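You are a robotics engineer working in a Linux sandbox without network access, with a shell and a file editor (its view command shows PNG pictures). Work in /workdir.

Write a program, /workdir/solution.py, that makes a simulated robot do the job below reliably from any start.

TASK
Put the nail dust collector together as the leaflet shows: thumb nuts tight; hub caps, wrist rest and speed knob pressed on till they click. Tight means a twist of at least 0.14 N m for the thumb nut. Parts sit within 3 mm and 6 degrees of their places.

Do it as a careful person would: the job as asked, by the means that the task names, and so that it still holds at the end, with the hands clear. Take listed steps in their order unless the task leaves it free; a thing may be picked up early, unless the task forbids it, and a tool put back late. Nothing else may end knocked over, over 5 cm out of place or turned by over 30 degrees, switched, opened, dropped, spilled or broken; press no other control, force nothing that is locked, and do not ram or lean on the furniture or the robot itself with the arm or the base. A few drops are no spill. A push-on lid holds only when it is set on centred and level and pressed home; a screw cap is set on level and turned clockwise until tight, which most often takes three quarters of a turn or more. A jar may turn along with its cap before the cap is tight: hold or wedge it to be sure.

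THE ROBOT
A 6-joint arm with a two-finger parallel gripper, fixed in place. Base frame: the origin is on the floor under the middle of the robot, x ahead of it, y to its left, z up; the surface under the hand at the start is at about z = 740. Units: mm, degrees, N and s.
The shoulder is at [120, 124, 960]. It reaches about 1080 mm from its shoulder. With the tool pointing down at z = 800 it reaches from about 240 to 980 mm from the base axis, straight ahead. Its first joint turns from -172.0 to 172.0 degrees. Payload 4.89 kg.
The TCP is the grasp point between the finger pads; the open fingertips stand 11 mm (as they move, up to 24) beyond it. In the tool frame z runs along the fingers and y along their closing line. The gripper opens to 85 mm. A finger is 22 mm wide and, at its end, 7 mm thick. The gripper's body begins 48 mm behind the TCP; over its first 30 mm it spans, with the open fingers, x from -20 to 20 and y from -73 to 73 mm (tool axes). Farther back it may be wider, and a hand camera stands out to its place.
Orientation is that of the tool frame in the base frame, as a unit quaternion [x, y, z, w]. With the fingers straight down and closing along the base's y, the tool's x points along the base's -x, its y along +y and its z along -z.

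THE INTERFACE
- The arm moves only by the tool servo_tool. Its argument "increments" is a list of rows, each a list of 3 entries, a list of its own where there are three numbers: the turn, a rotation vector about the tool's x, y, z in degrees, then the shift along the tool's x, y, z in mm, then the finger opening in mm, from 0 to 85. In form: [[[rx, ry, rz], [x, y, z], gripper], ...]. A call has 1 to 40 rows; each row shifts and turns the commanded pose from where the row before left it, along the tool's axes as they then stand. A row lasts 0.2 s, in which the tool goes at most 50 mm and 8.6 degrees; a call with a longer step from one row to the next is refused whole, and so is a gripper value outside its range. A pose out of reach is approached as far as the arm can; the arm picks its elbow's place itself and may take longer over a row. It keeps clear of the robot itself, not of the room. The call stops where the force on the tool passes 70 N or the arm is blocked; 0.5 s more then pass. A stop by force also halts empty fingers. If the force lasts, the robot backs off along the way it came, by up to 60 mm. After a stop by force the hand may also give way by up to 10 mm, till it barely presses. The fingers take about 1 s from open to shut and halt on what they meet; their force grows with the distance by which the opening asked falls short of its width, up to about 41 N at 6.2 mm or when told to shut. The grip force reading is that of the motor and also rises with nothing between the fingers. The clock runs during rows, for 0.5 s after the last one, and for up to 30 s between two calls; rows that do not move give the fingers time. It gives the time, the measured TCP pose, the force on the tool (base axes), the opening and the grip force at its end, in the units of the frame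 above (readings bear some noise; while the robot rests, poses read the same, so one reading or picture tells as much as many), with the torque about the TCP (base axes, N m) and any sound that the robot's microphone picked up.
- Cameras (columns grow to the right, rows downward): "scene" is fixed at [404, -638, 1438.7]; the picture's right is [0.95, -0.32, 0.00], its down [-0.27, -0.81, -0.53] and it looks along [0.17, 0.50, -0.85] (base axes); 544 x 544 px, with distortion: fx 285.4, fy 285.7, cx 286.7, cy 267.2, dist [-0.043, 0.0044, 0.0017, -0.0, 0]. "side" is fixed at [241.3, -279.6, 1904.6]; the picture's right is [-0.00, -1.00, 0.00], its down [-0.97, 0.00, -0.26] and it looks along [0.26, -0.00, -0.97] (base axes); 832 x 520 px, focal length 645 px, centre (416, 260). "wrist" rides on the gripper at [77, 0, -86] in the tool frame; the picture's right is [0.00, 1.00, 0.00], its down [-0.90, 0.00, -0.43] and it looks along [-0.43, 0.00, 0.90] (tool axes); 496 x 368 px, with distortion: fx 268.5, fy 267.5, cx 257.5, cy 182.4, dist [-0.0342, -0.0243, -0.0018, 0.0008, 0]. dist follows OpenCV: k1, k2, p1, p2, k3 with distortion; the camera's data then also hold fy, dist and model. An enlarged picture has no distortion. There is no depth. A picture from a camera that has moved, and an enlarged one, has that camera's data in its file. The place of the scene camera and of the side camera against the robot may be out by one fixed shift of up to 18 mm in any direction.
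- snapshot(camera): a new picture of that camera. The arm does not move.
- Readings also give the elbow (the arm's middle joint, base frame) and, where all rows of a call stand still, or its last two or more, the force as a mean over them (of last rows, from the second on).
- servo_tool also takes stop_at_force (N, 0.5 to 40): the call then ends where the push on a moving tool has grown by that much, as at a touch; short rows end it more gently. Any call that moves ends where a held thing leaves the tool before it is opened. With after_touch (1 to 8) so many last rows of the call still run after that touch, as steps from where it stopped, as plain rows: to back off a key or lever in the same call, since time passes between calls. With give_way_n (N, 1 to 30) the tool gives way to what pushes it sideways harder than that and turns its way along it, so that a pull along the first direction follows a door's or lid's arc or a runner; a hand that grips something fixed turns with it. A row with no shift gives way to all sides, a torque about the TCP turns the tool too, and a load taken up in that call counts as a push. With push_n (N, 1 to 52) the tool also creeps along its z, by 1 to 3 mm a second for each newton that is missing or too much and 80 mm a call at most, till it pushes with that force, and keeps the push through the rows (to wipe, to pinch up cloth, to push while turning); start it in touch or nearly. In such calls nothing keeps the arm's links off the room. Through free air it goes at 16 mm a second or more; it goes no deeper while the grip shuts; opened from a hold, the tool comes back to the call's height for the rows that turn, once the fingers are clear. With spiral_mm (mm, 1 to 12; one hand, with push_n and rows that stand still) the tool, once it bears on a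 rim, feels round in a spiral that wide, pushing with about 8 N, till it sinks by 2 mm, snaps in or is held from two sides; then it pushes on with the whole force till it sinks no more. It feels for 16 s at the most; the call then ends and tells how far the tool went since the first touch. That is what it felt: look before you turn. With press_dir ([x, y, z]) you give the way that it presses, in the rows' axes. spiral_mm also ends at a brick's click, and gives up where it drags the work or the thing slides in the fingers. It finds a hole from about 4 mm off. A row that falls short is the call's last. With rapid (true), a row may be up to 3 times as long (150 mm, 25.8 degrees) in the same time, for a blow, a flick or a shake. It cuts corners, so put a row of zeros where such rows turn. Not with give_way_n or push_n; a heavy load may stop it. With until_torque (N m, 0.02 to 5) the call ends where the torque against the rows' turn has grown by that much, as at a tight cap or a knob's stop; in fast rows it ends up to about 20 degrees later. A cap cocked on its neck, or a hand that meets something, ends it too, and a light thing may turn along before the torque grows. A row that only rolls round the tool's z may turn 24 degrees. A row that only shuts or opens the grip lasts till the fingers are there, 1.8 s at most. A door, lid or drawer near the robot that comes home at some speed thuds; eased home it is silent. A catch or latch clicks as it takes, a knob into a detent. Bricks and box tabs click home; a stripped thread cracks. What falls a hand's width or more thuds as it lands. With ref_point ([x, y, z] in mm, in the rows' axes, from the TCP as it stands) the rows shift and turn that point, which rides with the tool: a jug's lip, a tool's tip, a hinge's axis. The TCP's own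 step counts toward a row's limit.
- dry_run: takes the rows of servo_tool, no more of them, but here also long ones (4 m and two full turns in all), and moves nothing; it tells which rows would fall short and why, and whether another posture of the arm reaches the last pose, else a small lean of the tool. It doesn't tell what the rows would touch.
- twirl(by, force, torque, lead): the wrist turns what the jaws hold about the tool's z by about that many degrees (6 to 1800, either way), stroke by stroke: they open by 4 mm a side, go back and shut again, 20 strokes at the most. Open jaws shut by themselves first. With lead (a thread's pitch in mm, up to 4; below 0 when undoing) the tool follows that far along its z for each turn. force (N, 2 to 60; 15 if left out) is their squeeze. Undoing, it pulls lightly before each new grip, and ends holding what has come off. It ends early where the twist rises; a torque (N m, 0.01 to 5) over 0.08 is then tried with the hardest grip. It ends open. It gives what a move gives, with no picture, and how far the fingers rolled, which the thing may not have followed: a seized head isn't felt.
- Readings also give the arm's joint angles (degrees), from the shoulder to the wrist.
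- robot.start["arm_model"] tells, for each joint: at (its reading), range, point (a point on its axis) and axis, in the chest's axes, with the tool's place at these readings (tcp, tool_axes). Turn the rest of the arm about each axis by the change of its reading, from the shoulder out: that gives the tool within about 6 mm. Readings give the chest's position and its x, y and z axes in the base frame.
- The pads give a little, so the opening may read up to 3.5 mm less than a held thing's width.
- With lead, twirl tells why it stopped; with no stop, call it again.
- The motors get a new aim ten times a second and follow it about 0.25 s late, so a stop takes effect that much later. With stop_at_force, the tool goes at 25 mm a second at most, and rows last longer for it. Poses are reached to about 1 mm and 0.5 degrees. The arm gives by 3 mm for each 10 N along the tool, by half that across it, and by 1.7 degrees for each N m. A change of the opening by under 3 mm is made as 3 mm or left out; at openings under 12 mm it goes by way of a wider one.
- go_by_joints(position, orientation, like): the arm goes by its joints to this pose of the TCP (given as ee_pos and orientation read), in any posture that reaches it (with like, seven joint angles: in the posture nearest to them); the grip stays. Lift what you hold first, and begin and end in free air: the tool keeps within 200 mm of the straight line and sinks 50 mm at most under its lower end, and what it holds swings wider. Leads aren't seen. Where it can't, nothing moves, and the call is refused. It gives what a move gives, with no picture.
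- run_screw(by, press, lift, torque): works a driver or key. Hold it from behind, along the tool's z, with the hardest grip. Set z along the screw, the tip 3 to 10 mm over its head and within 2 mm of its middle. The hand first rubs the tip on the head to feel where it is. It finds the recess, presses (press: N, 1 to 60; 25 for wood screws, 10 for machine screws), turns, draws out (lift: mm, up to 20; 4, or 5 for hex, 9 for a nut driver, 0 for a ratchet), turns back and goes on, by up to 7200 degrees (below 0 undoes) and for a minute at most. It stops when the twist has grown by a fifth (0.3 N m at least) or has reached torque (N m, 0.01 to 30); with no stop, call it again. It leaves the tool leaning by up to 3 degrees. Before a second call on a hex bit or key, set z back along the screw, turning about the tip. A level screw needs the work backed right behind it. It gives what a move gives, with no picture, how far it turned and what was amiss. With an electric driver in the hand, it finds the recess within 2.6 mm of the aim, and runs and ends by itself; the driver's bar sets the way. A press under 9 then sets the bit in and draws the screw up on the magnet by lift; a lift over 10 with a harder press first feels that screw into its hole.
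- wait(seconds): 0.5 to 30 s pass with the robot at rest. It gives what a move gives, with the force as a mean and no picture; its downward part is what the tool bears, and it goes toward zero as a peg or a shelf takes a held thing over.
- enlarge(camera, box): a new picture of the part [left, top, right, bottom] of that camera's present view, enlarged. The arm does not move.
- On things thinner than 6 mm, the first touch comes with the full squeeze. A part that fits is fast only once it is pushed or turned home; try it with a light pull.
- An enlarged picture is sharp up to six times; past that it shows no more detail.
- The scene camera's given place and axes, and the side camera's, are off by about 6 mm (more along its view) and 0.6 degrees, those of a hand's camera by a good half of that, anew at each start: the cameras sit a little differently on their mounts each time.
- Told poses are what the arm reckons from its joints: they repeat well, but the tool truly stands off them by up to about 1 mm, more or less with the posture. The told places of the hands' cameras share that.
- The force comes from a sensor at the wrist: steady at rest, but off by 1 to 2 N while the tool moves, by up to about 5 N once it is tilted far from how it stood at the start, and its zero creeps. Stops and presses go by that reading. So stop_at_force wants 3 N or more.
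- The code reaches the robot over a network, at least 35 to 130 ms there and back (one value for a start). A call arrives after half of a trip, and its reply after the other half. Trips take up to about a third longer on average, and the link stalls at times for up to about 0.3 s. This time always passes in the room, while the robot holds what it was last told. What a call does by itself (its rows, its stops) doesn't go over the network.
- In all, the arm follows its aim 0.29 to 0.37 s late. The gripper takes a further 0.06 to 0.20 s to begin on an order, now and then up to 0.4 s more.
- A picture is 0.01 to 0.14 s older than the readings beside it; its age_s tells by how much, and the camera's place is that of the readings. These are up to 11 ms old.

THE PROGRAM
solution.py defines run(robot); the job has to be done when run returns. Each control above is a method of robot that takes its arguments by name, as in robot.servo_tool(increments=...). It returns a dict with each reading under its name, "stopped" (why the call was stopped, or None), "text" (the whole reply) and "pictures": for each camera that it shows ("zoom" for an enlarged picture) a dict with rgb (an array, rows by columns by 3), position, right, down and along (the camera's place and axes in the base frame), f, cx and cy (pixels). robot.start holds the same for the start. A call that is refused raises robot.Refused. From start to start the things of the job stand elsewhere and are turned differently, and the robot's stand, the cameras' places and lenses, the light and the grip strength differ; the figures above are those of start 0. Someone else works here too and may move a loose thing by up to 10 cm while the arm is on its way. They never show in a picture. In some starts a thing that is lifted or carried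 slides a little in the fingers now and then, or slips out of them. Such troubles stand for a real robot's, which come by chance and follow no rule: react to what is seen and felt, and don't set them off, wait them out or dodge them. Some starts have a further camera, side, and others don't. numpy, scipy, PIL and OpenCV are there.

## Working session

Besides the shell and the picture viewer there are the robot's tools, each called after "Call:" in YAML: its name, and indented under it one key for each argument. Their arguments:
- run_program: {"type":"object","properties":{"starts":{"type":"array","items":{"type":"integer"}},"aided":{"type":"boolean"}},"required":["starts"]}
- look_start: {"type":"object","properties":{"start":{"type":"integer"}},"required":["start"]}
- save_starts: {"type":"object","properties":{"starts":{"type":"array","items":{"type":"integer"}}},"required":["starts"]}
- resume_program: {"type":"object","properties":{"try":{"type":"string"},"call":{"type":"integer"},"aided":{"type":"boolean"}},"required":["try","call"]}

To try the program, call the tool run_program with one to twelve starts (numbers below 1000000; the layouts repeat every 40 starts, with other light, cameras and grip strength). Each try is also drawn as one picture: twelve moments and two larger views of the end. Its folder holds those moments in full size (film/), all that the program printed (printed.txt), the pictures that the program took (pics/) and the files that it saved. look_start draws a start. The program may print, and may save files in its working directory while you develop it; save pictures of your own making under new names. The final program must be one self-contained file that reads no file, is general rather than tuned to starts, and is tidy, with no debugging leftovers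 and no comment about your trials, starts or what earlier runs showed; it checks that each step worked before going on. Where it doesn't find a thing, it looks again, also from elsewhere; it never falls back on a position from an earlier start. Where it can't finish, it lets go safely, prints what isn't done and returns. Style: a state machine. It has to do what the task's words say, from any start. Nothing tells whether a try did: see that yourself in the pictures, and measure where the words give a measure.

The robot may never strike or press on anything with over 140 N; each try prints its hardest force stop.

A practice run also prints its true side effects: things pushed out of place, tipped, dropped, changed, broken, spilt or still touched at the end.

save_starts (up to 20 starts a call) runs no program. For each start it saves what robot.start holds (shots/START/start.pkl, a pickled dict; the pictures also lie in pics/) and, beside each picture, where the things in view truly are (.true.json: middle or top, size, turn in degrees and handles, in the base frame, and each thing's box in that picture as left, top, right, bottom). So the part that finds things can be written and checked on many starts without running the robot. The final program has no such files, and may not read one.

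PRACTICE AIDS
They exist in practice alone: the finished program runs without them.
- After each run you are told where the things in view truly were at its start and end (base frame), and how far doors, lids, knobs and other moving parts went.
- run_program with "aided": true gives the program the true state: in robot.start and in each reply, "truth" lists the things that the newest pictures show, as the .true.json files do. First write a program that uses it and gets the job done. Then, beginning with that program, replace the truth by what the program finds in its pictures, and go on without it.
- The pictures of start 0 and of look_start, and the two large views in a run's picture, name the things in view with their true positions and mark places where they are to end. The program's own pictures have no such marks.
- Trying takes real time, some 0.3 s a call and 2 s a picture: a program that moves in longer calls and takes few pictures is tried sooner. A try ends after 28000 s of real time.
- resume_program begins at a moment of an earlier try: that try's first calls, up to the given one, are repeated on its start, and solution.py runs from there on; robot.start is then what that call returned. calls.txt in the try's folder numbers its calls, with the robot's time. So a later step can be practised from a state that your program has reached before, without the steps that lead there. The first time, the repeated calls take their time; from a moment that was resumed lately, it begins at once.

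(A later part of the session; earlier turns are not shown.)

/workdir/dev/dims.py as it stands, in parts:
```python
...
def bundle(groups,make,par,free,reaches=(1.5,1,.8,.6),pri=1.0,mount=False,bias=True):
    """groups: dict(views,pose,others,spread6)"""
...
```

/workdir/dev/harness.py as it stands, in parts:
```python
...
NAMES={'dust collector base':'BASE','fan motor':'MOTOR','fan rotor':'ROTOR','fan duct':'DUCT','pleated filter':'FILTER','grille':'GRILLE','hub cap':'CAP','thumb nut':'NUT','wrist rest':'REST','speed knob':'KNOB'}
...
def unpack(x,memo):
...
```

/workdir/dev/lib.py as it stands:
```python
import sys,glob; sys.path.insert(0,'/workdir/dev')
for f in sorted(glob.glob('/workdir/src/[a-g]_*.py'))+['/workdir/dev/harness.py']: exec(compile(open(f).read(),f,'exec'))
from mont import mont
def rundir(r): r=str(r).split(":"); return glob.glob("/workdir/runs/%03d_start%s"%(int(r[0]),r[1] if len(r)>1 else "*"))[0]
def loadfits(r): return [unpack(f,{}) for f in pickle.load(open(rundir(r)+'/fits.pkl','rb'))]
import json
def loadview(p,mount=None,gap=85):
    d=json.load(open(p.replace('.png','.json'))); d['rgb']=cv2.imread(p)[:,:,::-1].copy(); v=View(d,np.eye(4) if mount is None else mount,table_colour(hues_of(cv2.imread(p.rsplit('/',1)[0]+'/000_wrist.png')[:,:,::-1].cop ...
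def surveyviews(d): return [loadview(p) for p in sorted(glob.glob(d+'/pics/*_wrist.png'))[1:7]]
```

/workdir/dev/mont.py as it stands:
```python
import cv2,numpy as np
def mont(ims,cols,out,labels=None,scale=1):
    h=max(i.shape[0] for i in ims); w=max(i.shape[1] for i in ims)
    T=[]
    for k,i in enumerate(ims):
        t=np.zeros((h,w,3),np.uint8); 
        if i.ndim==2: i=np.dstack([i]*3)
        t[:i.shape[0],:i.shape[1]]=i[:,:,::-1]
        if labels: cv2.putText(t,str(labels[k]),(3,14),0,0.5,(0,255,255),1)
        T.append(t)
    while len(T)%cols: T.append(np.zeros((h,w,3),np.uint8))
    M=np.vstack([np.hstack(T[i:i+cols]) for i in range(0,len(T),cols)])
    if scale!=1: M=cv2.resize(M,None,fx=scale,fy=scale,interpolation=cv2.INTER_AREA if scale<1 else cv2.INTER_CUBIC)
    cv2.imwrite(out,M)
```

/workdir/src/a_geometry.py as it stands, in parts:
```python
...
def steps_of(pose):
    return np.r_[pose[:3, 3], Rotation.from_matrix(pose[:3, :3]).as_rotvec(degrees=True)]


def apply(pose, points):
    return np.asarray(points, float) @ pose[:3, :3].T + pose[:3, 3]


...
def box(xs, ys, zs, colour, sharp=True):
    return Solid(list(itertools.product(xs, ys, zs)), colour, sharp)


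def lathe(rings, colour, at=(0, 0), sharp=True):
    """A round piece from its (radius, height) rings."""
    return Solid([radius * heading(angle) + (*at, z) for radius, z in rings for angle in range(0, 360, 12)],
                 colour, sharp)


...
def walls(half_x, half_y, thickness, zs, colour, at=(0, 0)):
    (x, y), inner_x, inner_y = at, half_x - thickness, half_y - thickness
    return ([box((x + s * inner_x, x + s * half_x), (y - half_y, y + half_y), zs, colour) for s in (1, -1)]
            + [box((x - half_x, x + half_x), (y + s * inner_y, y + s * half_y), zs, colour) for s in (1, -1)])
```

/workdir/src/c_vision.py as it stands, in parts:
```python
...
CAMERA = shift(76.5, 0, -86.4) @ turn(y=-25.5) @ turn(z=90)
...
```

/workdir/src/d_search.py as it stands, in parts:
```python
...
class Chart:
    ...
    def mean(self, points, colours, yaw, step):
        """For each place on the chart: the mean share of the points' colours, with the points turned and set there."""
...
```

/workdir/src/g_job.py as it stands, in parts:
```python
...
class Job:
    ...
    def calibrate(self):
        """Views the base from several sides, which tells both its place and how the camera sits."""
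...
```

```bash
cd /workdir; cat dev/harness.py dev/bias.py dev/moves.py dev/mock.py; python dev/short.py 16:0 | cut -c1-420
```

```text
# ================= development harness (not part of the final program)
import pickle, base64, zlib, time, traceback
NAMES={'dust collector base':'BASE','fan motor':'MOTOR','fan rotor':'ROTOR','fan duct':'DUCT','pleated filter':'FILTER','grille':'GRILLE','hub cap':'CAP','thumb nut':'NUT','wrist rest':'REST','speed knob':'KNOB'}
def truth_things(T):
    return [Thing(globals()[NAMES[t['name']]],flat(t['centre'][0],t['centre'][1],t['foot_top_z'][0],t['yaw'])) for t in T if t['name'] in NAMES]
KINDS={k.name:k for k in list(globals().values()) if isinstance(k,Kind)}
def _kind(name,gap=None): return KINDS[name] if name!='hand' else hand_kind(gap)
def fmt(p): return '(%.1f %.1f %.1f yaw %.1f tilt %.1f)'%(*p[:3,3],yaw_of(p),tilt_of(p))
def pack(x):
    """objects -> plain data"""
    if isinstance(x,Kind): return ('K',x.name,next((g for g,k in _hands.items() if k is x),None))
    if isinstance(x,(Thing,Seat,Grasp,View)): return ('O',type(x).__name__,id(x),{k:pack(v) for k,v in vars(x).items() if k not in('tones','shares','clear')})
    if isinstance(x,list): return [pack(v) for v in x]
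    if isinstance(x,dict): return {k:pack(v) for k,v in x.items()}
    return x
def unpack(x,memo):
    if isinstance(x,tuple) and x and isinstance(x[0],str) and x[0]=='K': return _kind(x[1],x[2])
    if isinstance(x,tuple) and x and isinstance(x[0],str) and x[0]=='O':
        if x[2] not in memo:
            o=object.__new__(globals()[x[1]]); memo[x[2]]=o; o.__dict__.update({k:unpack(v,memo) for k,v in x[3].items()})
            if x[1]=='View' and 'table' not in vars(o): o.table=table_colour(hues_of(o.rgb))
            if x[1]=='View' and 'hand' in vars(o): o.hiding=[Thing(o.hand.kind,o.told@inv(CAMERA))]
        return memo[x[2]]
    if isinstance(x,list): return [unpack(v,memo) for v in x]
    if isinstance(x,dict): return {k:unpack(v,memo) for k,v in x.items()}
    return x
def overlay(view,thing,others,scale=1):
    im=cv2.resize(view.rgb,None,fx=scale,fy=scale,interpolation=cv2.INTER_CUBIC).copy()
    o=Outline(view,thing,others,0.6)
    if o.count:
        off,found=o.edges(); ok=found&(abs(off)<0.9+0.2/o.pixel)
        for p,k in zip(view.project(o.points),ok): cv2.circle(im,tuple(int(round(a)) for a in (p+.5)*scale-.5),1,(255,255,0) if k else (255,0,255),-1)
    return im
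class Spy:
    def __init__(s,robot,n=0):
        s._r=robot; s.start=robot.start; s.Refused=robot.Refused; s.n=n; s.truth=robot.start.get('truth',[]); s.seen=list(s.truth); s.verbose=False; s.history=[]; s.job=None
    def __getattr__(s,name):
        def call(**kw):
            r=getattr(s._r,name)(**kw); s.n+=1
            if r.get('pictures') and 'truth' in r: s.truth=r['truth']; s.seen+=r['truth']; s.history.append((s.n,r['truth']))
            opts={k:v for k,v in kw.items() if k not in('increments','camera','box')}
            if 'ee_pos' in r and (opts or r['stopped'] or r.get('heard') or s.verbose):
                extra={k:v for k,v in r.items() if k not in STD and 'joints allow' not in k and not k.startswith('stopped')}
                j=s.job
                if j and j.arm.load and j.scene.empty:
                    P=shift(*r['ee_pos']); P[:3,:3]=Rotation.from_quat(r['orientation']).as_matrix(); extra['h']=round(float((P@j.arm.load.pose)[2,3]-TABLE_Z-j.seat.pose[2,3]),1)
                print('   #%d %s %s z=%.1f F=%s T=%s gap=%.1f stop=%s %s'%(s.n,name,opts,r['ee_pos'][2],list(map(float,r['contact_force'])),list(map(float,r['torque'])),r['finger_gap'],(r['stopped'] or '').split('; the commanded')[0].replace('the force on the tool changed by as much as was asked','TOUCH').replace('stopped in ',''),extra))
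                if name=='twirl' and s.verbose: s.text=r['text']; print('      TEXT',' | '.join(l for l in r['text'].split('\n') if l.split(':')[0] not in STD and not l.startswith('truth'))[:500])
            return r
        return call
STD={'time','ee_pos','orientation','contact_force','torque','finger_gap','grip_force','joint angles','elbow','chest position','chest axes','stopped','text','pictures','truth','mean force'}
FITS=[]; SPY=[None]
_fit=fit
def logged_fit(views,thing,others,spread,frame=None):
    t0=time.time(); t,q=_fit(views,thing,others,spread,frame); spy=SPY[0]
    c=[x for x in spy.truth if NAMES.get(x['name']) and globals()[NAMES[x['name']]] is t.kind]; tr=''
    if c:
        mid=apply(t.pose,(0,0,t.kind.height/2)); x=min(c,key=lambda x:norm(mid-x['centre'])); tr='err %s yaw %.1f truetilt %s'%((mid-x['centre']).round(1),wrap(yaw_of(t.pose)-x['yaw'],t.kind.period) if t.kind.period else 0,x['tilt'])
    if SPY[1] not in('survey','inventory','search'): print('   fit%d %s %s q=%.2f moved %s %s %.2fs'%(len(FITS),t.kind.name,fmt(t.pose),q,steps_of(inv(thing.pose)@t.pose).round(1),tr,time.time()-t0))
    if SPY[1] not in('survey','inventory','search'): FITS.append(pack(dict(views=list(views),thing=thing,others=list(others),spread=spread,frame=frame,result=t,q=q,truth=spy.truth,call=spy.n,state=SPY[1] if len(SPY)>1 else '')))
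    return t,q
def save_state(job):
    return pack(dict(job={k:v for k,v in vars(job).items() if k not in('arm','scene','eye','pilot','scout','robot','views')},scene=dict(vars(job.scene)),mount=job.eye.mount,load=job.arm.load,opening=job.arm.opening,aim=job.arm.aim))
def load_state(job,d):
    d=unpack(d,{}); vars(job).update(d['job']); vars(job.scene).update(d['scene']); job.eye.mount=d['mount']; job.arm.load=d['load']; job.arm.opening=d['opening']; job.arm.aim=d['aim']
exec(open('/workdir/dev/lib.py').read())
np.set_printoptions(suppress=True,linewidth=200,precision=1)
import collections; R=collections.defaultdict(list)
for run in sys.argv[1:]:
  for d in sorted(glob.glob('/workdir/runs/%03d_*'%int(run))):
    if not glob.glob(d+'/points.pkl'): continue
    P=pickle.load(open(d+'/points.pkl','rb')); K=list(P); F=[unpack(f,{}) for f in pickle.load(open(d+'/fits.pkl','rb'))]
    for a,b in zip(K,K[1:]):
        if a[1]=='insert' and b[1] in('release','press','screw'):
            S=unpack(P[a]['state'],{}); aim=S['scene']['base'].pose@S['job']['setting']@inv(S['load'].pose); r=P[b]['readings']
            got=shift(*r['ee_pos']); got[:3,:3]=Rotation.from_quat(r['orientation']).as_matrix()
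            e=steps_of(inv(aim)@got); eb=inv(S['scene']['base'].pose)[:3,:3]@(got-aim)[:3,3]
            R[S['load'].kind.name].append((d.split('start')[-1],b[0]-a[0]>3,e[[0,1,5]],eb[:2],S['load'].pose[:2,3]))
for k,v in R.items():
    print(k)
    for x in v:
        if x[1] or k=='fan motor': print('  ',x[0],'S' if x[1] else '-','tool',x[2],'base',x[3],'load',x[4])
exec(open('/workdir/dev/lib.py').read())
def moves(d):
    H=pickle.load(open(d+'/history.pkl','rb')); P=sorted(pickle.load(open(d+'/points.pkl','rb')),key=lambda k:k[0]); last={}; out=[]
    for n,T in H:
        for t in T:
            if t['name'] in('thumb nut','hub cap','fan motor','fan rotor','leaflet') or t['name'] not in NAMES: continue
            o=last.get(t['name'])
            if o and abs(o[1]['centre'][2]-t['centre'][2])<2 and norm(np.subtract(o[1]['centre'],t['centre']))>(4 if 'base' in t['name'] else 12) and t['centre'][2]<796: out.append((o[0],n,t['name'],o[1]['centre'],t['centre'],o[1]['yaw'],t['yaw']))
            last[t['name']]=(n,t)
    return out
for d in sorted(glob.glob('/workdir/runs/%03d_*'%int(sys.argv[1]))): print(d[-8:],moves(d))
"""planning-only mock: perfect arm, perfect sight"""
exec(open('/workdir/dev/lib.py').read())
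from truth import truth
LF=pickle.load(open('/workdir/tmp/leaflets.pkl','rb'))
class Mock:
    class Refused(Exception): pass
    def __init__(s,n):
        s.start=pickle.load(open('/workdir/shots/%d/start.pkl'%n,'rb')); s.r={k:v for k,v in s.start.items()}; s.t=0; s.job=None
        s.pose=shift(*s.r['ee_pos']); s.pose[:3,:3]=Rotation.from_quat(s.r['orientation']).as_matrix(); s.gap=85; s.least=99
    def reply(s,**kw):
        sol=s.job.arm.kinematics.solve(s.pose); j=list(np.insert(sol[0],2,0)) if sol else s.r['joint angles']
        s.r=dict(s.r,ee_pos=s.pose[:3,3].tolist(),orientation=Rotation.from_matrix(s.pose[:3,:3]).as_quat().tolist(),finger_gap=s.gap,stopped=None,time=s.t,heard='snap'); s.r['joint angles']=j; s.r.update(kw); return s.r
    def servo_tool(s,increments,**kw):
        for rot,tr,g in increments:
            if norm(tr)>50 or norm(rot)>8.6: raise Exception('long row %s %s'%(rot,tr))
            s.pose=s.pose@nudge([*tr,*rot]); s.t+=.2
            if not s.job.arm.kinematics.solve(s.pose): s.bad.add(s.state)
        s.gap=max(g,s.job.grasp.width) if s.job.grasp and (s.job.arm.load or s.state=='pick') else g; s.t+=.6
        return s.reply()
    def twirl(s,by,**kw):
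        s.gap=30; s.t+=by/16
        return s.reply(**{'fingers rolled':by if s.state=='screw' else 20,'stopped':None if s.state=='screw' else 'torque asked'})
    def snapshot(s,**kw): return {'pictures':{'wrist':s.start['pictures']['wrist'],'zoom':s.start['pictures']['wrist']}}
    enlarge=snapshot
fit=lambda views,thing,others,spread,frame=None:(thing,1.0)
likeness=lambda *a:(1,1)
calibrate=lambda views,base,others:(np.eye(4),base,1.0)
def go(n,change=None):
    m=Mock(n); job=Job(m); m.job=job; m.bad=set(); T=truth_things(truth(n))
    b=[t for t in T if t.kind is BASE][0]
    if n in LF: L=LF[n]
    else: L=flat(max(t.skin[:,0].max() for t in T if abs(t.place[1]-b.place[1])<230)+12,b.place[1],740)
    T.append(Thing(LEAFLET,L))
    if change: change(T)
    def spot(kind,views,patch,least=0):
        c=[t for t in T if t.kind is kind]
        if c: T.remove(c[0]); return c[0]
    def search():
        if m.last=='draw_near': job.part.pose=shift(*(job.whereabouts-job.part.place))@job.part.pose; notes.append('drag lean %d r %.0f'%(job.grasp.lean,job.arm.kinematics.polar(job.part.place)[0])); return job.choose
        raise Trouble('search')
    job.search=search; m.state=''
    job.scout.spot=spot; state=job.survey; notes=[]; t0=time.time(); slow=(0,'')
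    scan=job.scout.scan
    def sc(poses,things=()):
        v=scan(poses,things); return v
    job.scout.scan=sc
    while state:
        m.last=m.state; m.state=state.__name__; t1=time.time()
        if m.state=='set_down': notes.append('%s lean %d w%d'%(job.part.kind.name.split()[-1],job.grasp.lean,job.grasp.width))
        if m.state in('report','recover'): break
        state=job.step(state); slow=max(slow,(round(time.time()-t1,1),m.state))
    print(n,len(T),'left',len(job.scene.empty),'t=%.0f cpu %.0f'%(m.t,time.time()-t0),slow,notes,m.bad or '',flush=True)
if __name__=='__main__':
    for n in map(int,sys.argv[1:]): go(n)
 |survey |calibrate f0B q.48 f1 q.66 mv[-0 5.4 0 0 -0 0.4] |inventory
  !! stock True 15 of 15
#26 fan motor t=47 |locate f2 q.76 |pick f3 q.90 |carry |align f4 q.83 f5 q.82 f6 q.82 f7B q.84 |insert <TOUCH h7.6> <push10 spiral it sank and bears again, or is held from two sides h0.5> |release height 0.5 |check f8 q.87
#44 fan motor t=101 |locate f9 q.82 |pick f10 q.86 |carry |align f11 q.90 f12B q.77 |insert <TOUCH h7.3> <push10 spiral it sank and bears again, or is held from two sides h0.3> |release height 0.3 |check f13 q.92
#62 fan rotor t=139 |locate f14 q.72 |pick f15 q.68 |carry |align f16 q.78 ERR[0.3 -0.8 -0.7 y-0.8 t1] f17 q.77 ERR[0.4 -0.8 -0.6 y-0.9 t1] f18 q.79 ERR[0.4 -0.7 -0.5 y-0.9 t1] f19B q.88 |insert |release height -0.6 |check f20 q.68
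#79 fan rotor t=175 |locate f21 q.71 mv[-2.1 -1.6 -0 0 -0 -0.4] |pick f22 q.75 |carry |align f23 q.73 f24 q.73 f25 q.72 f26B q.78 |insert <TOUCH h0.1> |release height 0.1 |check f27 q.67
#96 hub cap t=210 |locate f28 q.97 |pick f29 q.92 |carry |align f30 q1 f31B q.85 |insert <TOUCH h1.9> |press height 1.9 <push30  h-2.6 snap> |release height -2.6 |check f32 q.97
#114 hub cap t=243 |locate f33 q.99 mv[0.3 -2.8 0 0 0 -0] |pick f34 q.82 |carry |align f35 q.94 f36B q.72 |insert <TOUCH h7.0> <push10  h6.9> <push10 spiral  h2.8> |press height 2.8 <push30  h-1.2 snap> |release height -1.2 |check f37 q.97
#134 fan duct t=295 |locate f38 q.70 |pick f39 q.76 |carry |align f40 q.87 ERR[0.3 0.1 1.1 y0.4 t1] f41B q.90 |insert <TOUCH h3.9> <push10 spiral it sank and bears again, or is held from two sides h1.5> |release height 1.5 |check f42 q.96
#152 filter t=347 |locate f43 q.61 mv[-2.6 -0.3 0 0 -0 0.1] |pick f44 q.58 |carry |align f45 q.73 f46 q.73 f47 q.71 f48B q.88 |insert <TOUCH h0.3> |release height 0.3 |check f49 q.62
#169 grille t=379 |locate f50 q.64 mv[-1.8 3.4 0 -0 -0 -0.1] |pick f51 q.84 ERR[0.7 -2.8 0 y0.3 t0] |set_down lean 15 <TOUCH h-94.7>
#181 grille t=404 |locate f52 q.93 |pick f53 q.72 |carry |align f54 q.82 f55 q.85 f56 q.86 f57B q1 |insert <TOUCH h13.4> <push10 spiral it sank and bears again, or is held from two sides h0.5> |release height 0.5 |check f58 q.85
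#199 thumb nut t=436 |locate f59 q.93 |pick f60 q.88 |set_down lean 8 <TOUCH h-98.0>
#211 thumb nut t=462 |locate f61 q.97 |pick f62 q.96 |carry |align f63 q1 f64B q.79 |insert <TOUCH h9.2> <push10 spiral it sank and bears again, or is held from two sides h4.5> |screw height 4.5 tw750 tw750 |release |check f65 q.85
#230 thumb nut t=606 |locate f66 q.95 mv[-1.3 -2.2 -0 0 -0 0] |pick f67 q.96 |carry |align f68 q1 f69B q.74 mv[-2.1 2.5 -0 0 -0 0.4] ERR[1.9 2.2 0.7 y1.0 t0] |insert <TOUCH h10.0> <push10 spiral it sank and bears again, or is held from two sides h4.5> |screw height 4.5 tw750 tw750 |release |check f70 q.77
#249 thumb nut t=753 |locate f71 q.91 mv[-1.2 -2.8 0 0 -0 0] |pick f72 q.95 |carry |align f73 q.85 f74 q.85 f75 q.81 f76B q.74 |insert <TOUCH h9.9> <push10 spiral it sank and bears again, or is held from two sides h4.3> |screw height 4.3 tw750 tw750 |release |check f77 q.83
#268 thumb nut t=899 |locate f78 q.97 mv[-1 -3.2 -0 0 0 0] |pick f79 q.94 ERR[-0.3 -1.4 -0.5 y0.0 t1] |carry |align f80 q1 ERR[0.2 -0.9 -0.2 y0.0 t1] f81B q.96 |insert <TOUCH h4.3> |screw height 4.3 tw750 tw750 |release |check f82 q.87
#286 speed knob t=1032
#286 tighten speed knob t=1032 f83B q.93 tw559T
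#293 speed knob t=1091
#293 tighten speed knob t=1091 f84B q.90 tw559T
#300 speed knob t=1152
#300 tighten speed knob t=1152 f85B q.89 tw709T
#307 speed knob t=1226
#307 tighten speed knob t=1226 f86B q.94 tw414T
#314 speed knob t=1276
#314 tighten speed knob t=1276 f87B q.94 tw0T
#321 speed knob t=1299
#321 tighten speed knob t=1299 f88B q.78 tw0T
#328 speed knob t=1322
#328 tighten speed knob t=1322 f89B q.78 tw0T
#335 speed knob t=1345
#335 tighten speed knob t=1345 f90B q.99 tw0T
#342 speed knob t=1368 |locate f91 q.81 mv[-1.1 -2.4 0 0 0 -0] |pick f92 q.79 |carry |align f93 q1 ERR[0 0.4 1.4 y0.0 t1] f94B q.88 |insert <TOUCH h10.1> <push10  h2.8> |press height 2.8 <push30  h-1.8 snap> |release height -1.8 |check f95 q.92
#361 wrist rest t=1402 |locate f96 q.91 |pick f97 q.96 |carry |align f98 q1 f99B q1 |insert <TOUCH h18.9> <push10  h5.5> |press height 5.5 <push30  h1.2 snap> |release height 1.2 |check f100 q1 mv[2 -1.7 -0.3 0.2 -0.7 -0.9]
#379 t=1438 |finish |report
  !! The dust collector is put together.
```

```bash
cd /workdir; python dev/bias.py 16 | cut -c1-100; python dev/short.py 16:19 90 150 | cut -c1-600; python dev/short.py 16:21 20 70 | cut -c1-600
```

```text
fan motor
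   0 S tool [-1.   0.7 -0.6] base [ 1.2 -0.2] load [-0.1 -0.4]
   0 S tool [-0.9  0.6 -0.3] base [1.1 0.4] load [-1.7 -0.2]
   12 S tool [-1.6  1.   0.4] base [ 0.1 -1.8] load [ 0.1 -0.6]
   12 S tool [-1.3  0.6  0.4] base [-0.1 -1.4] load [-0.2 -0.6]
   19 S tool [-1.9  0.6 -0.3] base [ 1.1 -1.7] load [-0.5 -0.6]
   19 S tool [-0.8 -0.1  0.1] base [ 0.1 -0.8] load [-1.  -0.6]
   21 - tool [ 0.1  0.1 -0.2] base [0.  0.1] load [ 0.1 -0.1]
   21 S tool [-0.5 -2.5 -1.5] base [-0.1 -2.6] load [ 0.3 -0.6]
   29 S tool [-1.3 -0.3  1.1] base [ 0.  -1.3] load [-0.2  0.3]
   29 S tool [-1.1 -0.1 -0. ] base [-0.6 -0.9] load [-1.  -0.5]
   7 - tool [-0.4 -0.1 -0. ] base [ 0.1 -0.4] load [ 0.2 -0.5]
   7 S tool [-1.3  0.6  1.2] base [ 0.9 -1.1] load [-0.3 -0.6]
fan rotor
   12 S tool [-2.8 -0.6  0.7] base [-2.  -2.1] load [ 0.4 -0.6]
   29 S tool [ 0.1 -0.3  0.2] base [-0.2  0.3] load [-0.3 -0.1]
hub cap
   0 S tool [-0.5  3.3  0.3] base [1.3 3.1] load [-1.2 -0.3]
   12 S tool [-0.4 -0.2  0.2] base [-0.3 -0.3] load [-0.6 -0.5]
   12 S tool [-2.7 -3.9  0.1] base [-4.4 -1.6] load [-0.2 -0.5]
   19 S tool [-2.9 -4.3 -0.1] base [-4.2 -2.9] load [ 0.4 -0.6]
   29 S tool [ 0.4 -0.  -0.1] base [0.1 0.4] load [-0.2 -0.1]
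   7 S tool [ 2.8 -1.3  0.1] base [-1.9  2.4] load [-0.2 -1. ]
   7 S tool [1.  2.7 0.4] base [1.2 2.6] load [-1.5 -0.4]
fan duct
   0 S tool [-1.9 -0.9 -1.3] base [0.9 1.9] load [-0.   0.5]
   29 S tool [ 0.1 -1.4  0.2] base [-1.4  0.1] load [-0.4 -0.1]
filter
grille
   0 S tool [-0.9 -0.8  0.9] base [ 0.9 -0.8] load [-0.3 -0. ]
thumb nut
   0 S tool [-1.6  0.1  0.1] base [ 0.5 -1.5] load [-1.3 -0.7]
   0 S tool [-1.4  1.8  0.1] base [ 1.4 -1.8] load [-0.9 -0.3]
   0 S tool [-1.8  0.1  0.2] base [ 1.4 -1.2] load [-1.2 -0.6]
   12 S tool [-0.5 -0.2  0.1] base [-0.5  0.2] load [-0.9 -0.6]
   29 S tool [-2.6 -0.8  0.1] base [-0.1 -2.7] load [-0.5  0.3]
speed knob
   0 S tool [-0.1 -0.7 -0.2] base [ 0.7 -0.1] load [-0.6  0.5]
   7 S tool [-0.5  0.1  0.2] base [-0.  -0.5] load [ 0.3 -0.7]
wrist rest
   12 S tool [-0.1 -0.6  0.1] base [-0.1  0.6] load [-0.2 -0.5]
   29 S tool [-0.5  0.3  0.1] base [0.6 0.3] load [-0.2  0.8]
 |insert <TOUCH h-0.6> |release height -0.6 |check f29 q.63
#96 hub cap t=204 |locate f30 q.99 |pick f31 q.83 |carry |align f32 q.94 f33B q.86 |insert <TOUCH h6.6> <push10  h6.1> <push10 spiral  h1.9> |press height 1.9 <push30  h-3.2 snap> |release height -3.2 |check f34 q.19 ERR[-0.1 0.2 -0.9 y0.0 t2]
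  !! check: the hub cap doesn't sit in its place |recover |search
  !! stock True 11 of 11
#131 hub cap t=285 |locate f35 q.99 |pick f36 q.81 |carry |align f37 q.93 f38B q.84 |insert <TOUCH h13.2> <push10  h13.1> <push10 spiral  h13.1> f39 q.58 f40 q.61 f41 q.62 mv[1.1 -0.4 1.1 -1.9 -3.8 0.4] |align f42 q.82 f43 q.82 f44 q.82 f45B q.83
 |inventory
  !! stock True 15 of 15
#26 fan motor t=48 |locate f2 q.79 |pick f3 q.89 |set_down lean 8 <TOUCH h-11.9>
#38 fan motor t=88 |locate f4 q.60 |pick f5 q.67 |set_down lean 8 <TOUCH h-11.9>
#50 fan motor t=109 |locate f6 q.77 |pick f7 q.79 |carry |align f8 q.71 f9 q.72 f10 q.77 f11B q.93 |insert <TOUCH h0.5> |release height 0.5 |check f12 q.93
#67 fan motor t=140 |locate f13 q.78
```

```bash
cd /workdir; cat > tmp/b2.py <<'E'
exec(open('/workdir/dev/lib.py').read())
np.set_printoptions(suppress=True,linewidth=200,precision=2)
import collections; R=collections.defaultdict(list); S=collections.defaultdict(list)
for d in sorted(glob.glob('/workdir/runs/%03d_*'%int(sys.argv[1]))):
    for f in [unpack(f,{}) for f in pickle.load(open(d+'/fits.pkl','rb'))]:
        t=f['result']
        if f['q']<.55 or f['state'] not in('locate','pick','align','check','tighten'): continue
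        c=[x for x in f['truth'] if NAMES.get(x['name']) and globals()[NAMES[x['name']]].name==t.kind.name]
        if not c: continue
        mid=apply(t.pose,(0,0,t.kind.height/2)); x=min(c,key=lambda x:norm(mid-x['centre'])); e=mid-x['centre']
        if norm(e[:2])>4: continue
        tool=f['views'][0].told@inv(CAMERA)
        if tool[2,2]>-.99: continue
        e=tool[:3,:3].T@e
        R[f['state'],t.kind.name].append(e); S[d[-7:],f['state'],t.kind.name=='base'].append(e)
for k in sorted(R): print(k,len(R[k]),np.mean(R[k],0),np.std(R[k],0))
for k in sorted(S):
    if k[1]=='align': print(k,len(S[k]),np.mean(S[k],0),np.std(S[k],0))
print(x)
E
python tmp/b2.py 16
```

```text
('align', 'base') 79 [ 0.49 -0.17 -0.32] [0.67 0.72 0.31]
('align', 'fan duct') 8 [ 0.7  -0.44 -0.29] [0.41 0.43 0.42]
('align', 'fan motor') 32 [-0.54 -0.35 -0.09] [0.85 0.55 0.69]
('align', 'fan rotor') 30 [ 0.04 -0.08  0.76] [0.54 0.39 0.36]
('align', 'filter') 8 [-0.29  0.01 -0.19] [0.61 0.24 0.48]
('align', 'grille') 9 [-0.19 -0.07 -0.55] [0.75 0.76 0.53]
('align', 'hub cap') 31 [-0.59  0.18  0.24] [0.79 0.72 0.57]
('align', 'speed knob') 4 [-0.56  0.13 -0.76] [0.5  0.57 0.61]
('align', 'thumb nut') 18 [-0.46  0.24  0.19] [0.8  0.48 0.35]
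('align', 'wrist rest') 4 [-0.24  0.37 -0.36] [0.6  0.51 0.86]
('check', 'fan duct') 4 [ 0.47  0.18 -0.98] [0.57 0.44 0.42]
('check', 'fan motor') 11 [-0.3  -0.44  0.67] [0.53 0.41 0.73]
('check', 'fan rotor') 10 [ 0.16 -0.28  0.66] [0.68 0.45 0.44]
('check', 'filter') 4 [ 0.26  0.04 -0.9 ] [0.64 0.13 0.58]
('check', 'grille') 4 [-0.18 -0.06 -0.83] [0.83 0.54 0.89]
('check', 'hub cap') 8 [ 0.6  -0.16 -0.74] [0.47 0.4  0.36]
('check', 'speed knob') 4 [-0.9  -0.06 -0.47] [0.43 0.47 0.66]
('check', 'thumb nut') 16 [-0.27  0.1   0.9 ] [0.65 0.65 0.82]
('check', 'wrist rest') 4 [-0.52 -0.14  0.34] [0.65 0.47 0.58]
('locate', 'fan duct') 4 [ 0.75  0.21 -0.5 ] [0.26 0.54 0.  ]
('locate', 'fan motor') 12 [-0.3  -0.58  0.  ] [0.75 0.57 0.  ]
('locate', 'fan rotor') 11 [ 0.33 -0.38 -0.03] [0.45 0.67 0.01]
('locate', 'filter') 4 [1.41 0.47 0.25] [2.31 0.55 0.01]
('locate', 'grille') 4 [-0.04 -0.08  0.  ] [1.12 0.37 0.  ]
('locate', 'hub cap') 15 [ 0.01 -0.26 -0.5 ] [0.71 0.78 0.  ]
('locate', 'speed knob') 6 [-0.24  0.23  0.  ] [0.46 0.63 0.  ]
('locate', 'thumb nut') 17 [ 0.1   0.01 -0.52] [0.6 0.5 0. ]
('locate', 'wrist rest') 5 [-0.38 -0.22 -0.  ] [0.75 0.77 0.  ]
('pick', 'fan duct') 4 [ 0.5  -0.25 -0.5 ] [0.31 0.48 0.  ]
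('pick', 'fan motor') 12 [-0.77 -0.21 -0.  ] [0.69 0.41 0.  ]
('pick', 'fan rotor') 11 [-0.03 -0.47 -0.03] [0.75 0.43 0.01]
('pick', 'filter') 4 [1.54 0.24 0.25] [1.99 0.28 0.  ]
('pick', 'grille') 4 [-0.51 -0.13 -0.  ] [0.56 0.85 0.  ]
('pick', 'hub cap') 15 [-0.35 -0.06  0.5 ] [0.69 0.64 0.  ]
('pick', 'speed knob') 6 [-0.61  0.07 -0.01] [0.39 0.48 0.03]
('pick', 'thumb nut') 17 [-0.19  0.3   0.48] [0.8  0.69 0.03]
('pick', 'wrist rest') 4 [-0.25  0.15  0.  ] [0.51 0.44 0.  ]
('tighten', 'base') 32 [ 0.64  0.06 -0.32] [0.76 0.62 0.35]
('_start0', 'align', False) 27 [-0.78  0.33 -0.37] [0.38 0.26 0.58]
('_start0', 'align', True) 15 [ 0.25 -0.17 -0.72] [0.51 0.81 0.  ]
('_start7', 'align', False) 26 [-0.23 -0.18  0.52] [0.57 0.53 0.54]
('_start7', 'align', True) 15 [ 0.42 -0.36  0.23] [0.62 0.64 0.  ]
('start12', 'align', False) 27 [ 0.04 -0.35  0.03] [0.67 0.46 0.59]
('start12', 'align', True) 15 [ 0.5  -0.29 -0.39] [0.65 0.45 0.  ]
('start19', 'align', False) 35 [-0.67  0.04  0.44] [0.74 0.75 0.61]
('start19', 'align', True) 17 [ 0.6  -0.26 -0.4 ] [0.68 0.91 0.01]
('start21', 'align', False) 4 [-1.28 -0.63  0.21] [0.49 0.29 0.48]
('start21', 'align', True) 2 [-0.13 -0.6   0.16] [0.22 0.26 0.  ]
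('start29', 'align', False) 25 [ 0.41  0.04 -0.12] [0.8  0.59 0.66]
('start29', 'align', True) 15 [ 0.75  0.32 -0.39] [0.76 0.46 0.  ]
{'name': 'wrist rest', 'centre': [537.0, -217.0, 801.0], 'size': [152.0, 45.0, 54.0], 'yaw': 90.0, 'tilt': 0, 'foot_top_z': [774.0, 828.0]}
```

```bash
cd /workdir; cat > tmp/b3.py <<'E'
exec(open('/workdir/dev/lib.py').read())
np.set_printoptions(suppress=True,linewidth=200,precision=2)
import copy
for d in sorted(glob.glob('/workdir/runs/016_*')):
    F=[unpack(f,{}) for f in pickle.load(open(d+'/fits.pkl','rb'))]
    cal=F[0]; A=[f for f in F if f['state']=='align' and f['result'].kind.name=='base'][:1]
    views=cal['views']
    m0,b0,q0=calibrate(views,cal['result'],cal['others'])
    near=[]
    for f in A:
        for v in f['views']:
            v.hiding=v.hiding+[f['others'][-1]]; near.append(v)
    for v in views+near: v.mount=np.eye(4)
    m1,b1,q1=calibrate(views+near,cal['result'],cal['others'])
    print(d[-7:],steps_of(m0),round(q0,2),'->',steps_of(m1),round(q1,2),(b1.place-b0.place), 'dist',[round(norm(v.told[:3,3]-b0.place)) for v in near])
E
python tmp/b3.py
```

```text
_start0 [ 1.32  0.76 -1.4   0.23  0.14 -0.41] 0.89 -> [ 1.   -2.07 -1.31 -0.31  0.19  0.08] 0.87 [-0.04 -0.05 -0.37] dist [197, 197]
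start12 [ 1.44 -1.39  6.99 -0.2   0.1  -0.3 ] 0.91 -> [ 1.99 -1.74  6.99 -0.26 -0.   -0.24] 0.91 [-0.    0.04  0.03] dist [219, 219]
start19 [ 1.27 -4.68 -3.92 -0.08  0.23 -0.  ] 0.91 -> [ 0.89 -4.6  -4.14 -0.07  0.29  0.06] 0.92 [-0.01 -0.02 -0.02] dist [208, 208]
start21 [ 1.01  4.    1.68  0.13 -0.06 -0.  ] 0.91 -> [ 0.73  4.26  1.68  0.18 -0.   -0.2 ] 0.91 [0.01 0.02 0.01] dist [207, 207]
start29 [-1.3   2.6   2.53 -0.11  0.04  0.13] 0.91 -> [-0.66  2.49  2.53 -0.13 -0.08  0.28] 0.92 [-0.01  0.02  0.02] dist [207, 207]
_start7 [-2.02 -2.59  1.07  0.08  0.11 -0.49] 0.92 -> [-2.33 -2.84  1.03  0.04  0.17 -0.54] 0.91 [-0.01 -0.02 -0.02] dist [202, 202]
```

```bash
cd /workdir; cat dev/dims.py; cat tmp/b1.py | head -60
```

```text
exec(open('/workdir/dev/lib.py').read())
np.set_printoptions(suppress=True,linewidth=200)
class Out2(Outline):
    """keeps which vertices each point lies between"""
    def __init__(s,view,thing,others,reach):
        Outline.__init__(s,view,thing,others,reach)
        if s.count:
            from scipy.spatial import cKDTree
            i=cKDTree(s._all).query(s.points)[1]; s.ia,s.ib,s.t,s.sid=[np.concatenate(c)[i] for c in zip(*s._idx)]
    def _silhouettes(self, thing):
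        eye, found = self.view.pose[:3, 3], [(np.zeros((0, 3)),) * 3 + (np.zeros(0, object),)]; self._idx=[]; o=0
        for k,solid in enumerate(thing.kind.solids):
            o+=len(solid.points)
            corners = apply(thing.pose, solid.points); local = apply(inv(self.view.pose), corners)
            if not solid.sharp or local[:, 2].min() < 5: continue
            pixels = (local[:, :2] / local[:, 2:] * self.view.focus).astype(np.float32)
            start = cv2.convexHull(pixels, returnPoints=False)[:, 0]; end = np.roll(start, -1)
            lengths = norm(pixels[end] - pixels[start], axis=1); run = np.r_[0, np.cumsum(lengths)]
            at = np.linspace(0, run[-1], int(np.clip(run[-1] / 5, 10, 500)), endpoint=False) + 0.01
            side = np.searchsorted(run, at) - 1; chord = corners[end[side]] - corners[start[side]]; t=(at - run[side]) / lengths[side]
            points = corners[start[side]] + chord * t[:, None]
            outward = unit(np.cross(chord, points - eye)); outward *= np.sign(((points - corners.mean(0)) * outward).sum(1))[:, None]
            found.append((points, unit(chord), outward, np.full(len(points), solid.colour, object)))
            b=o-len(solid.points); self._idx.append((start[side]+b,end[side]+b,t,np.full(len(t),k)))
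        r=[np.concatenate(column) for column in zip(*found)]; self._all=r[0]; return r
def bundle(groups,make,par,free,reaches=(1.5,1,.8,.6),pri=1.0,mount=False,bias=True):
    """groups: dict(views,pose,others,spread6)"""
    par=dict(par); p0=dict(par); n=len(free)+1; B=0
    for reach in reaches:
        solids=make(par); kind=Kind('x',solids,360); V0=np.vstack([s.points for s in solids])
        dV=[(np.vstack([s.points for s in make(dict(par,**{k:par[k]+.01}))])-V0)/.01 for k in free]
        data=[]
        for g in groups:
            th=Thing(kind,g['pose']); Js=[];R=[];W=[]
            for v in g['views']:
                o=Out2(v,th,g['others'],reach)
                if not o.count: continue
                off,ok=o.edges(); gl=o.gradient@th.pose[:3,:3]
                Jd=np.column_stack([((d[o.ia]*(1-o.t[:,None])+d[o.ib]*o.t[:,None])*gl).sum(1) for d in dV]+[np.ones(o.count)*bias])
                Jl=np.hstack([o.jacobian(th.pose),-o.jacobian(v.pose)])
                Js.append(np.hstack([Jd,Jl])); R.append(off-B); W.append(ok/np.hypot(.35,.08/o.pixel)**2*min(1,100/o.count))
                v.last=o
            if Js: data.append((g,np.vstack(Js),np.concatenate(R),np.concatenate(W)))
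        x=np.zeros(n); xs=[np.zeros(12) for _ in data]
        for it in range(4):
            H=np.diag([1/pri**2]*(n-1)+[4.]); b=np.array([(p0[k]-par[k])/pri**2 for k in free]+[-4*B]); back=[]; res=[]
            for (g,J,r,w),xl in zip(data,xs):
                e=r-J@np.r_[x,xl]; ww=w/(1+(e/max(.7,reach*(1-it/4)))**2)**2; res.append(e[w>0]); A=(J.T*ww)@J; c=(J.T*ww)@r
                P=np.diag(1/np.maximum(np.r_[g['spread'],[4,4,4,.6,.6,.6] if mount else [0]*6],1e-4)**2); Ai=inv(A[n:,n:]+P)
                H+=A[:n,:n]-A[:n,n:]@Ai@A[n:,:n]; b+=c[:n]-A[:n,n:]@Ai@c[n:]; back.append((Ai,A[n:,:n],c[n:]))
            x=np.linalg.solve(H,b); xs=[Ai@(c-A@x) for Ai,A,c in back]
        for k,d in zip(free,x): par[k]+=d
        B+=x[-1]
        for (g,*_),xl in zip(data,xs):
            g['pose']=g['pose']@nudge(xl[:6])
            if mount:
                for v in g['views']: v.mount=v.mount@nudge(xl[6:])
    res=np.concatenate(res); sd=np.sqrt(np.diag(inv(H)))
    print('median|res| %.2f px, in 1px %.2f, bias %.2f px'%(np.median(abs(res)),(abs(res)<1).mean(),B),' '.join('%s=%.2f(%.2f)'%(k,par[k],s) for k,s in zip(free,sd)))
    return par,Kind('x',make(par),360)
exec(open('/workdir/dev/dims.py').read())
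ALL=[f for r in ('16:0','16:7','16:12','16:29') for f in loadfits(r)]
def groups(kind,states=('locate','pick','align','check'),usetruth=False):
    G=[]; seen=set()
    for f in ALL[::-1]:
        if f['thing'].kind is kind and f['state'] in states and f['q']>.5 and (f['call'],f['views'][0].rgb.sum()) not in seen:
            seen.add((f['call'],f['views'][0].rgb.sum())); pose=f['result'].pose.copy()
            if usetruth and f['state']!='align':
                t=min([t for t in truth_things(f['truth']) if t.kind is kind],key=lambda t:norm(t.place-pose[:3,3])); pose[:2,3]=t.place[:2]
            G.append(dict(views=f['views'],pose=pose,others=f['others'],spread=(1,1,.4,.2,.2,1)))
    return G
def mk(p): return walls(p['hx'],p['hy'],p['t'],(0,p['h']),'black')+[box((-p['hx']+1,p['hx']-1),(-p['hy']+1,p['hy']-1),(1,p['ph']),'paper'),box((-p['w'],p['w']),(-p['l'],p['l']),(3,p['hh']),'black')]
p=dict(hx=92,hy=46,t=3.5,h=10,ph=8,w=3,l=44,hh=21.5); bundle(groups(FILTER,usetruth=True),mk,p,list(p),reaches=(2,1.5,1,.8,.6),pri=2,bias=False)
def mk(p): return walls(p['hx'],p['hy'],p['t'],(0,p['h']),'white')+[box((-p['w'],p['w']),(-48,48),(p['b'],p['hh']),'white')]
p=dict(hx=95.8,hy=49.8,t=2.2,h=83,w=2,b=21,hh=59.5); bundle(groups(DUCT),mk,p,list(p),reaches=(2,1.5,1,.8,.6),pri=2,bias=False)
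def mk(p): return [box((-p['hx'],p['hx']),(-p['hy'],p['hy']),(0,p['h']),'copper'),box((-p['w'],p['w']),(-p['l'],p['l']),(3,p['hh']),'copper')]
p=dict(hx=119,hy=52,h=3,w=6,l=23.5,hh=16); bundle(groups(GRILLE),mk,p,list(p),bias=False)
def mk(p): return [box((-p['a'],p['a']),(-p['a'],p['a']),(0,p['h']),'black'),lathe([(p['r'],p['h']),(p['r'],p['t']-1),(p['r']-1,p['t'])],'steel'),lathe([(p['g'],p['t']),(p['g'],p['gt'])],'gold'),lathe([(3,26),(3,51),(2,52)],'steel',sharp=False)]
p=dict(a=18,h=6,r=16,t=24,g=6,gt=26); bundle(groups(MOTOR),mk,p,list(p),bias=False)
```

```bash
cd /workdir; cat > tmp/b4.py <<'E'
exec(open('/workdir/dev/dims.py').read())
G=[]
for d in sorted(glob.glob('/workdir/runs/016_*')):
    F=[unpack(f,{}) for f in pickle.load(open(d+'/fits.pkl','rb'))]
    cal=F[0]; A=[f for f in F if f['state']=='align' and f['result'].kind.name=='base'][:1]
    views=list(cal['views'])
    for f in A:
        for v in f['views']:
            v.hiding=v.hiding+[f['others'][-1]]; views.append(v)
    for v in views: v.mount=np.eye(4)
    m,b,q=calibrate(views,cal['result'],cal['others'])
    G.append(dict(views=views,pose=b.pose,others=cal['others'],spread=(2,2,.5,.05,.05,1),m0=m))
def mk(p):
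    solids = [box((-p['hx'],p['hx']), (p['y0'],p['y1']), (p['z0'],p['z1']), "white"),
              box((-p['hx'],p['hx']), (p['y0'], p['sy']), (4.5, p['sz']), "white"),
              lathe([(3, 34), (3, p['kz']-1), (2, p['kz'])], "steel", (p['kx'], p['ky']))]
    solids += [lathe([(p['pr'], 34), (p['pr'], p['pz']-1), (p['pr']-1, p['pz'])], "steel", (x, p['py'])) for x in (p['px']-50, p['px']+50)]
    solids += [lathe([(p['sr'], 12), (p['sr'], p['st']-1), (p['sr']-1, p['st'])], "steel", (sx*p['sx'],p['cy']+sy*p['sdy'])) for sx in(1,-1) for sy in (1,-1)]
    solids += [box((x - 12, x + 12), (y - 2, y + 2), (12, 22), "white", False) for x in (-60, 60) for y in (-26, 80)]
    for s in (1,-1): solids += walls(p['w'], p['w'], p['t'], (12, p['wh']), "black", (s*p['wx'],27))
    return solids
p=dict(hx=122,y0=-87,y1=87,z0=4,z1=12,sy=-35.5,sz=34,kz=45,kx=88,ky=-61,pr=5,pz=46,py=-61,px=-25,sr=2.5,st=108,sx=109,cy=27,sdy=32,w=21.4,t=3,wh=20,wx=46)
par,k=bundle(G,mk,p,list(p),reaches=(1,.8,.6,.6),pri=1.5,mount=True,bias=True)
np.set_printoptions(precision=2)
for g in G: print(steps_of(g['m0']),'->',steps_of(g['views'][0].mount),g['pose'][2,3])
E
python tmp/b4.py
```

```text
median|res| 0.17 px, in 1px 0.95, bias 0.22 px hx=122.09(0.04) y0=-87.25(0.04) y1=87.07(0.03) z0=4.05(0.14) z1=10.50(0.06) sy=-35.57(0.10) sz=32.67(0.06) kz=44.67(0.23) kx=88.04(0.05) ky=-61.11(0.06) pr=5.04(0.04) pz=45.31(0.13) py=-61.09(0.05) px=-25.00(0.04) sr=2.52(0.01) st=107.26(0.11) sx=108.99(0.03) cy=26.98(0.02) sdy=32.02(0.02) w=21.33(0.02) t=2.93(0.03) wh=19.31(0.06) wx=46.00(0.02)
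[ 1.   -2.07 -1.31 -0.31  0.19  0.08] -> [ 1.32 -0.48 -2.03 -0.02  0.12  0.4 ] 741.6091696987063
[ 1.99 -1.74  6.99 -0.26 -0.   -0.24] -> [ 2.09 -1.29  6.58 -0.18 -0.02 -0.14] 741.2407444489769
[ 0.89 -4.6  -4.14 -0.07  0.29  0.06] -> [ 1.09 -4.24 -4.45  0.    0.26  0.16] 741.230419823699
[ 0.73  4.26  1.68  0.18 -0.   -0.2 ] -> [ 0.79  4.58  1.44  0.25 -0.01 -0.1 ] 740.5186299860266
[-0.66  2.49  2.53 -0.13 -0.08  0.28] -> [-0.59  3.32  1.9   0.   -0.1   0.47] 741.486917769516
[-2.33 -2.84  1.03  0.04  0.17 -0.54] -> [-2.33 -2.51  0.88  0.12  0.17 -0.42] 740.2927167267558
```

```bash
cd /workdir; cat dev/showfits.py; python dev/showfits.py 16:19 32 34 39; grep -n "fit3[2-4] " runs/016_start19/log.txt; sed -n '/^#96/,/^#131/p' runs/016_start19/log.txt | grep '   #' | cut -c1-220
```

```text
exec(open('/workdir/dev/lib.py').read())
F=loadfits(sys.argv[1]); idx=[int(a) for a in sys.argv[2:]] or range(len(F)); ims=[];L=[]
for i in idx:
    f=F[i]
    for v in f['views'][:2]: ims.append(overlay(v,f['result'],f['others'])); L.append('%d %s %s q=%.2f'%(i,f['state'],f['thing'].kind.name,f['q']))
mont(ims,4 if len(ims)<13 else 6,'/workdir/tmp/a.png',labels=L,scale=1 if len(ims)<13 else .67)
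89:   fit32 hub cap (595.8 -372.5 834.8 yaw 29.0 tilt 0.3) q=0.94 moved [ 0.3 -0.2 -0.3 -0.  -0.  -0. ] err [-0.2  0.5 -0.7] yaw 0.0 truetilt 0 0.04s
90:   fit33 base (569.0 -325.7 740.4 yaw -90.7 tilt 0.0) q=0.86 moved [-0.   0.4  0.  -0.   0.  -0. ] err [1.  1.3 0.4] yaw 0.3 truetilt 0 0.19s
100:   fit34 hub cap (594.9 -370.8 796.6 yaw 29.3 tilt 0.1) q=0.19 moved [ 0.1  1.3  0.2 -0.1  0.   0. ] err [-0.1  0.2 -0.9] yaw 0.0 truetilt 2 0.03s
   #101 servo_tool {'stop_at_force': 6} z=766.8 F=[-0.3, -0.3, 0.5] T=[0.02, -0.01, -0.01] gap=35.4 stop= {}
   #109 servo_tool {'stop_at_force': 5} z=836.3 F=[-0.1, -0.1, 0.4] T=[0.02, -0.01, 0.02] gap=17.7 stop= {'h': 13.1}
   #110 servo_tool {'stop_at_force': 5} z=829.8 F=[-0.4, 0.0, 0.2] T=[-0.01, -0.02, 0.01] gap=17.7 stop=row 8: TOUCH {'h': 6.6}
   #111 servo_tool {'push_n': 10} z=829.3 F=[-3.3, -0.9, 11.0] T=[-0.01, 0.1, 0.0] gap=17.7 stop= {'h': 6.1}
   #112 servo_tool {'push_n': 10, 'spiral_mm': 4} z=825.1 F=[3.1, -5.0, 8.7] T=[-0.11, -0.04, -0.03] gap=17.7 stop= {'the tool went since the first touch': [-2.9, 4.6, -4.1], 'h': 1.9}
   #113 servo_tool {'push_n': 30} z=820.0 F=[-0.3, -9.8, 29.7] T=[-0.09, 0.0, -0.01] gap=17.7 stop= {'heard': 'snap', 'h': -3.2}
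```

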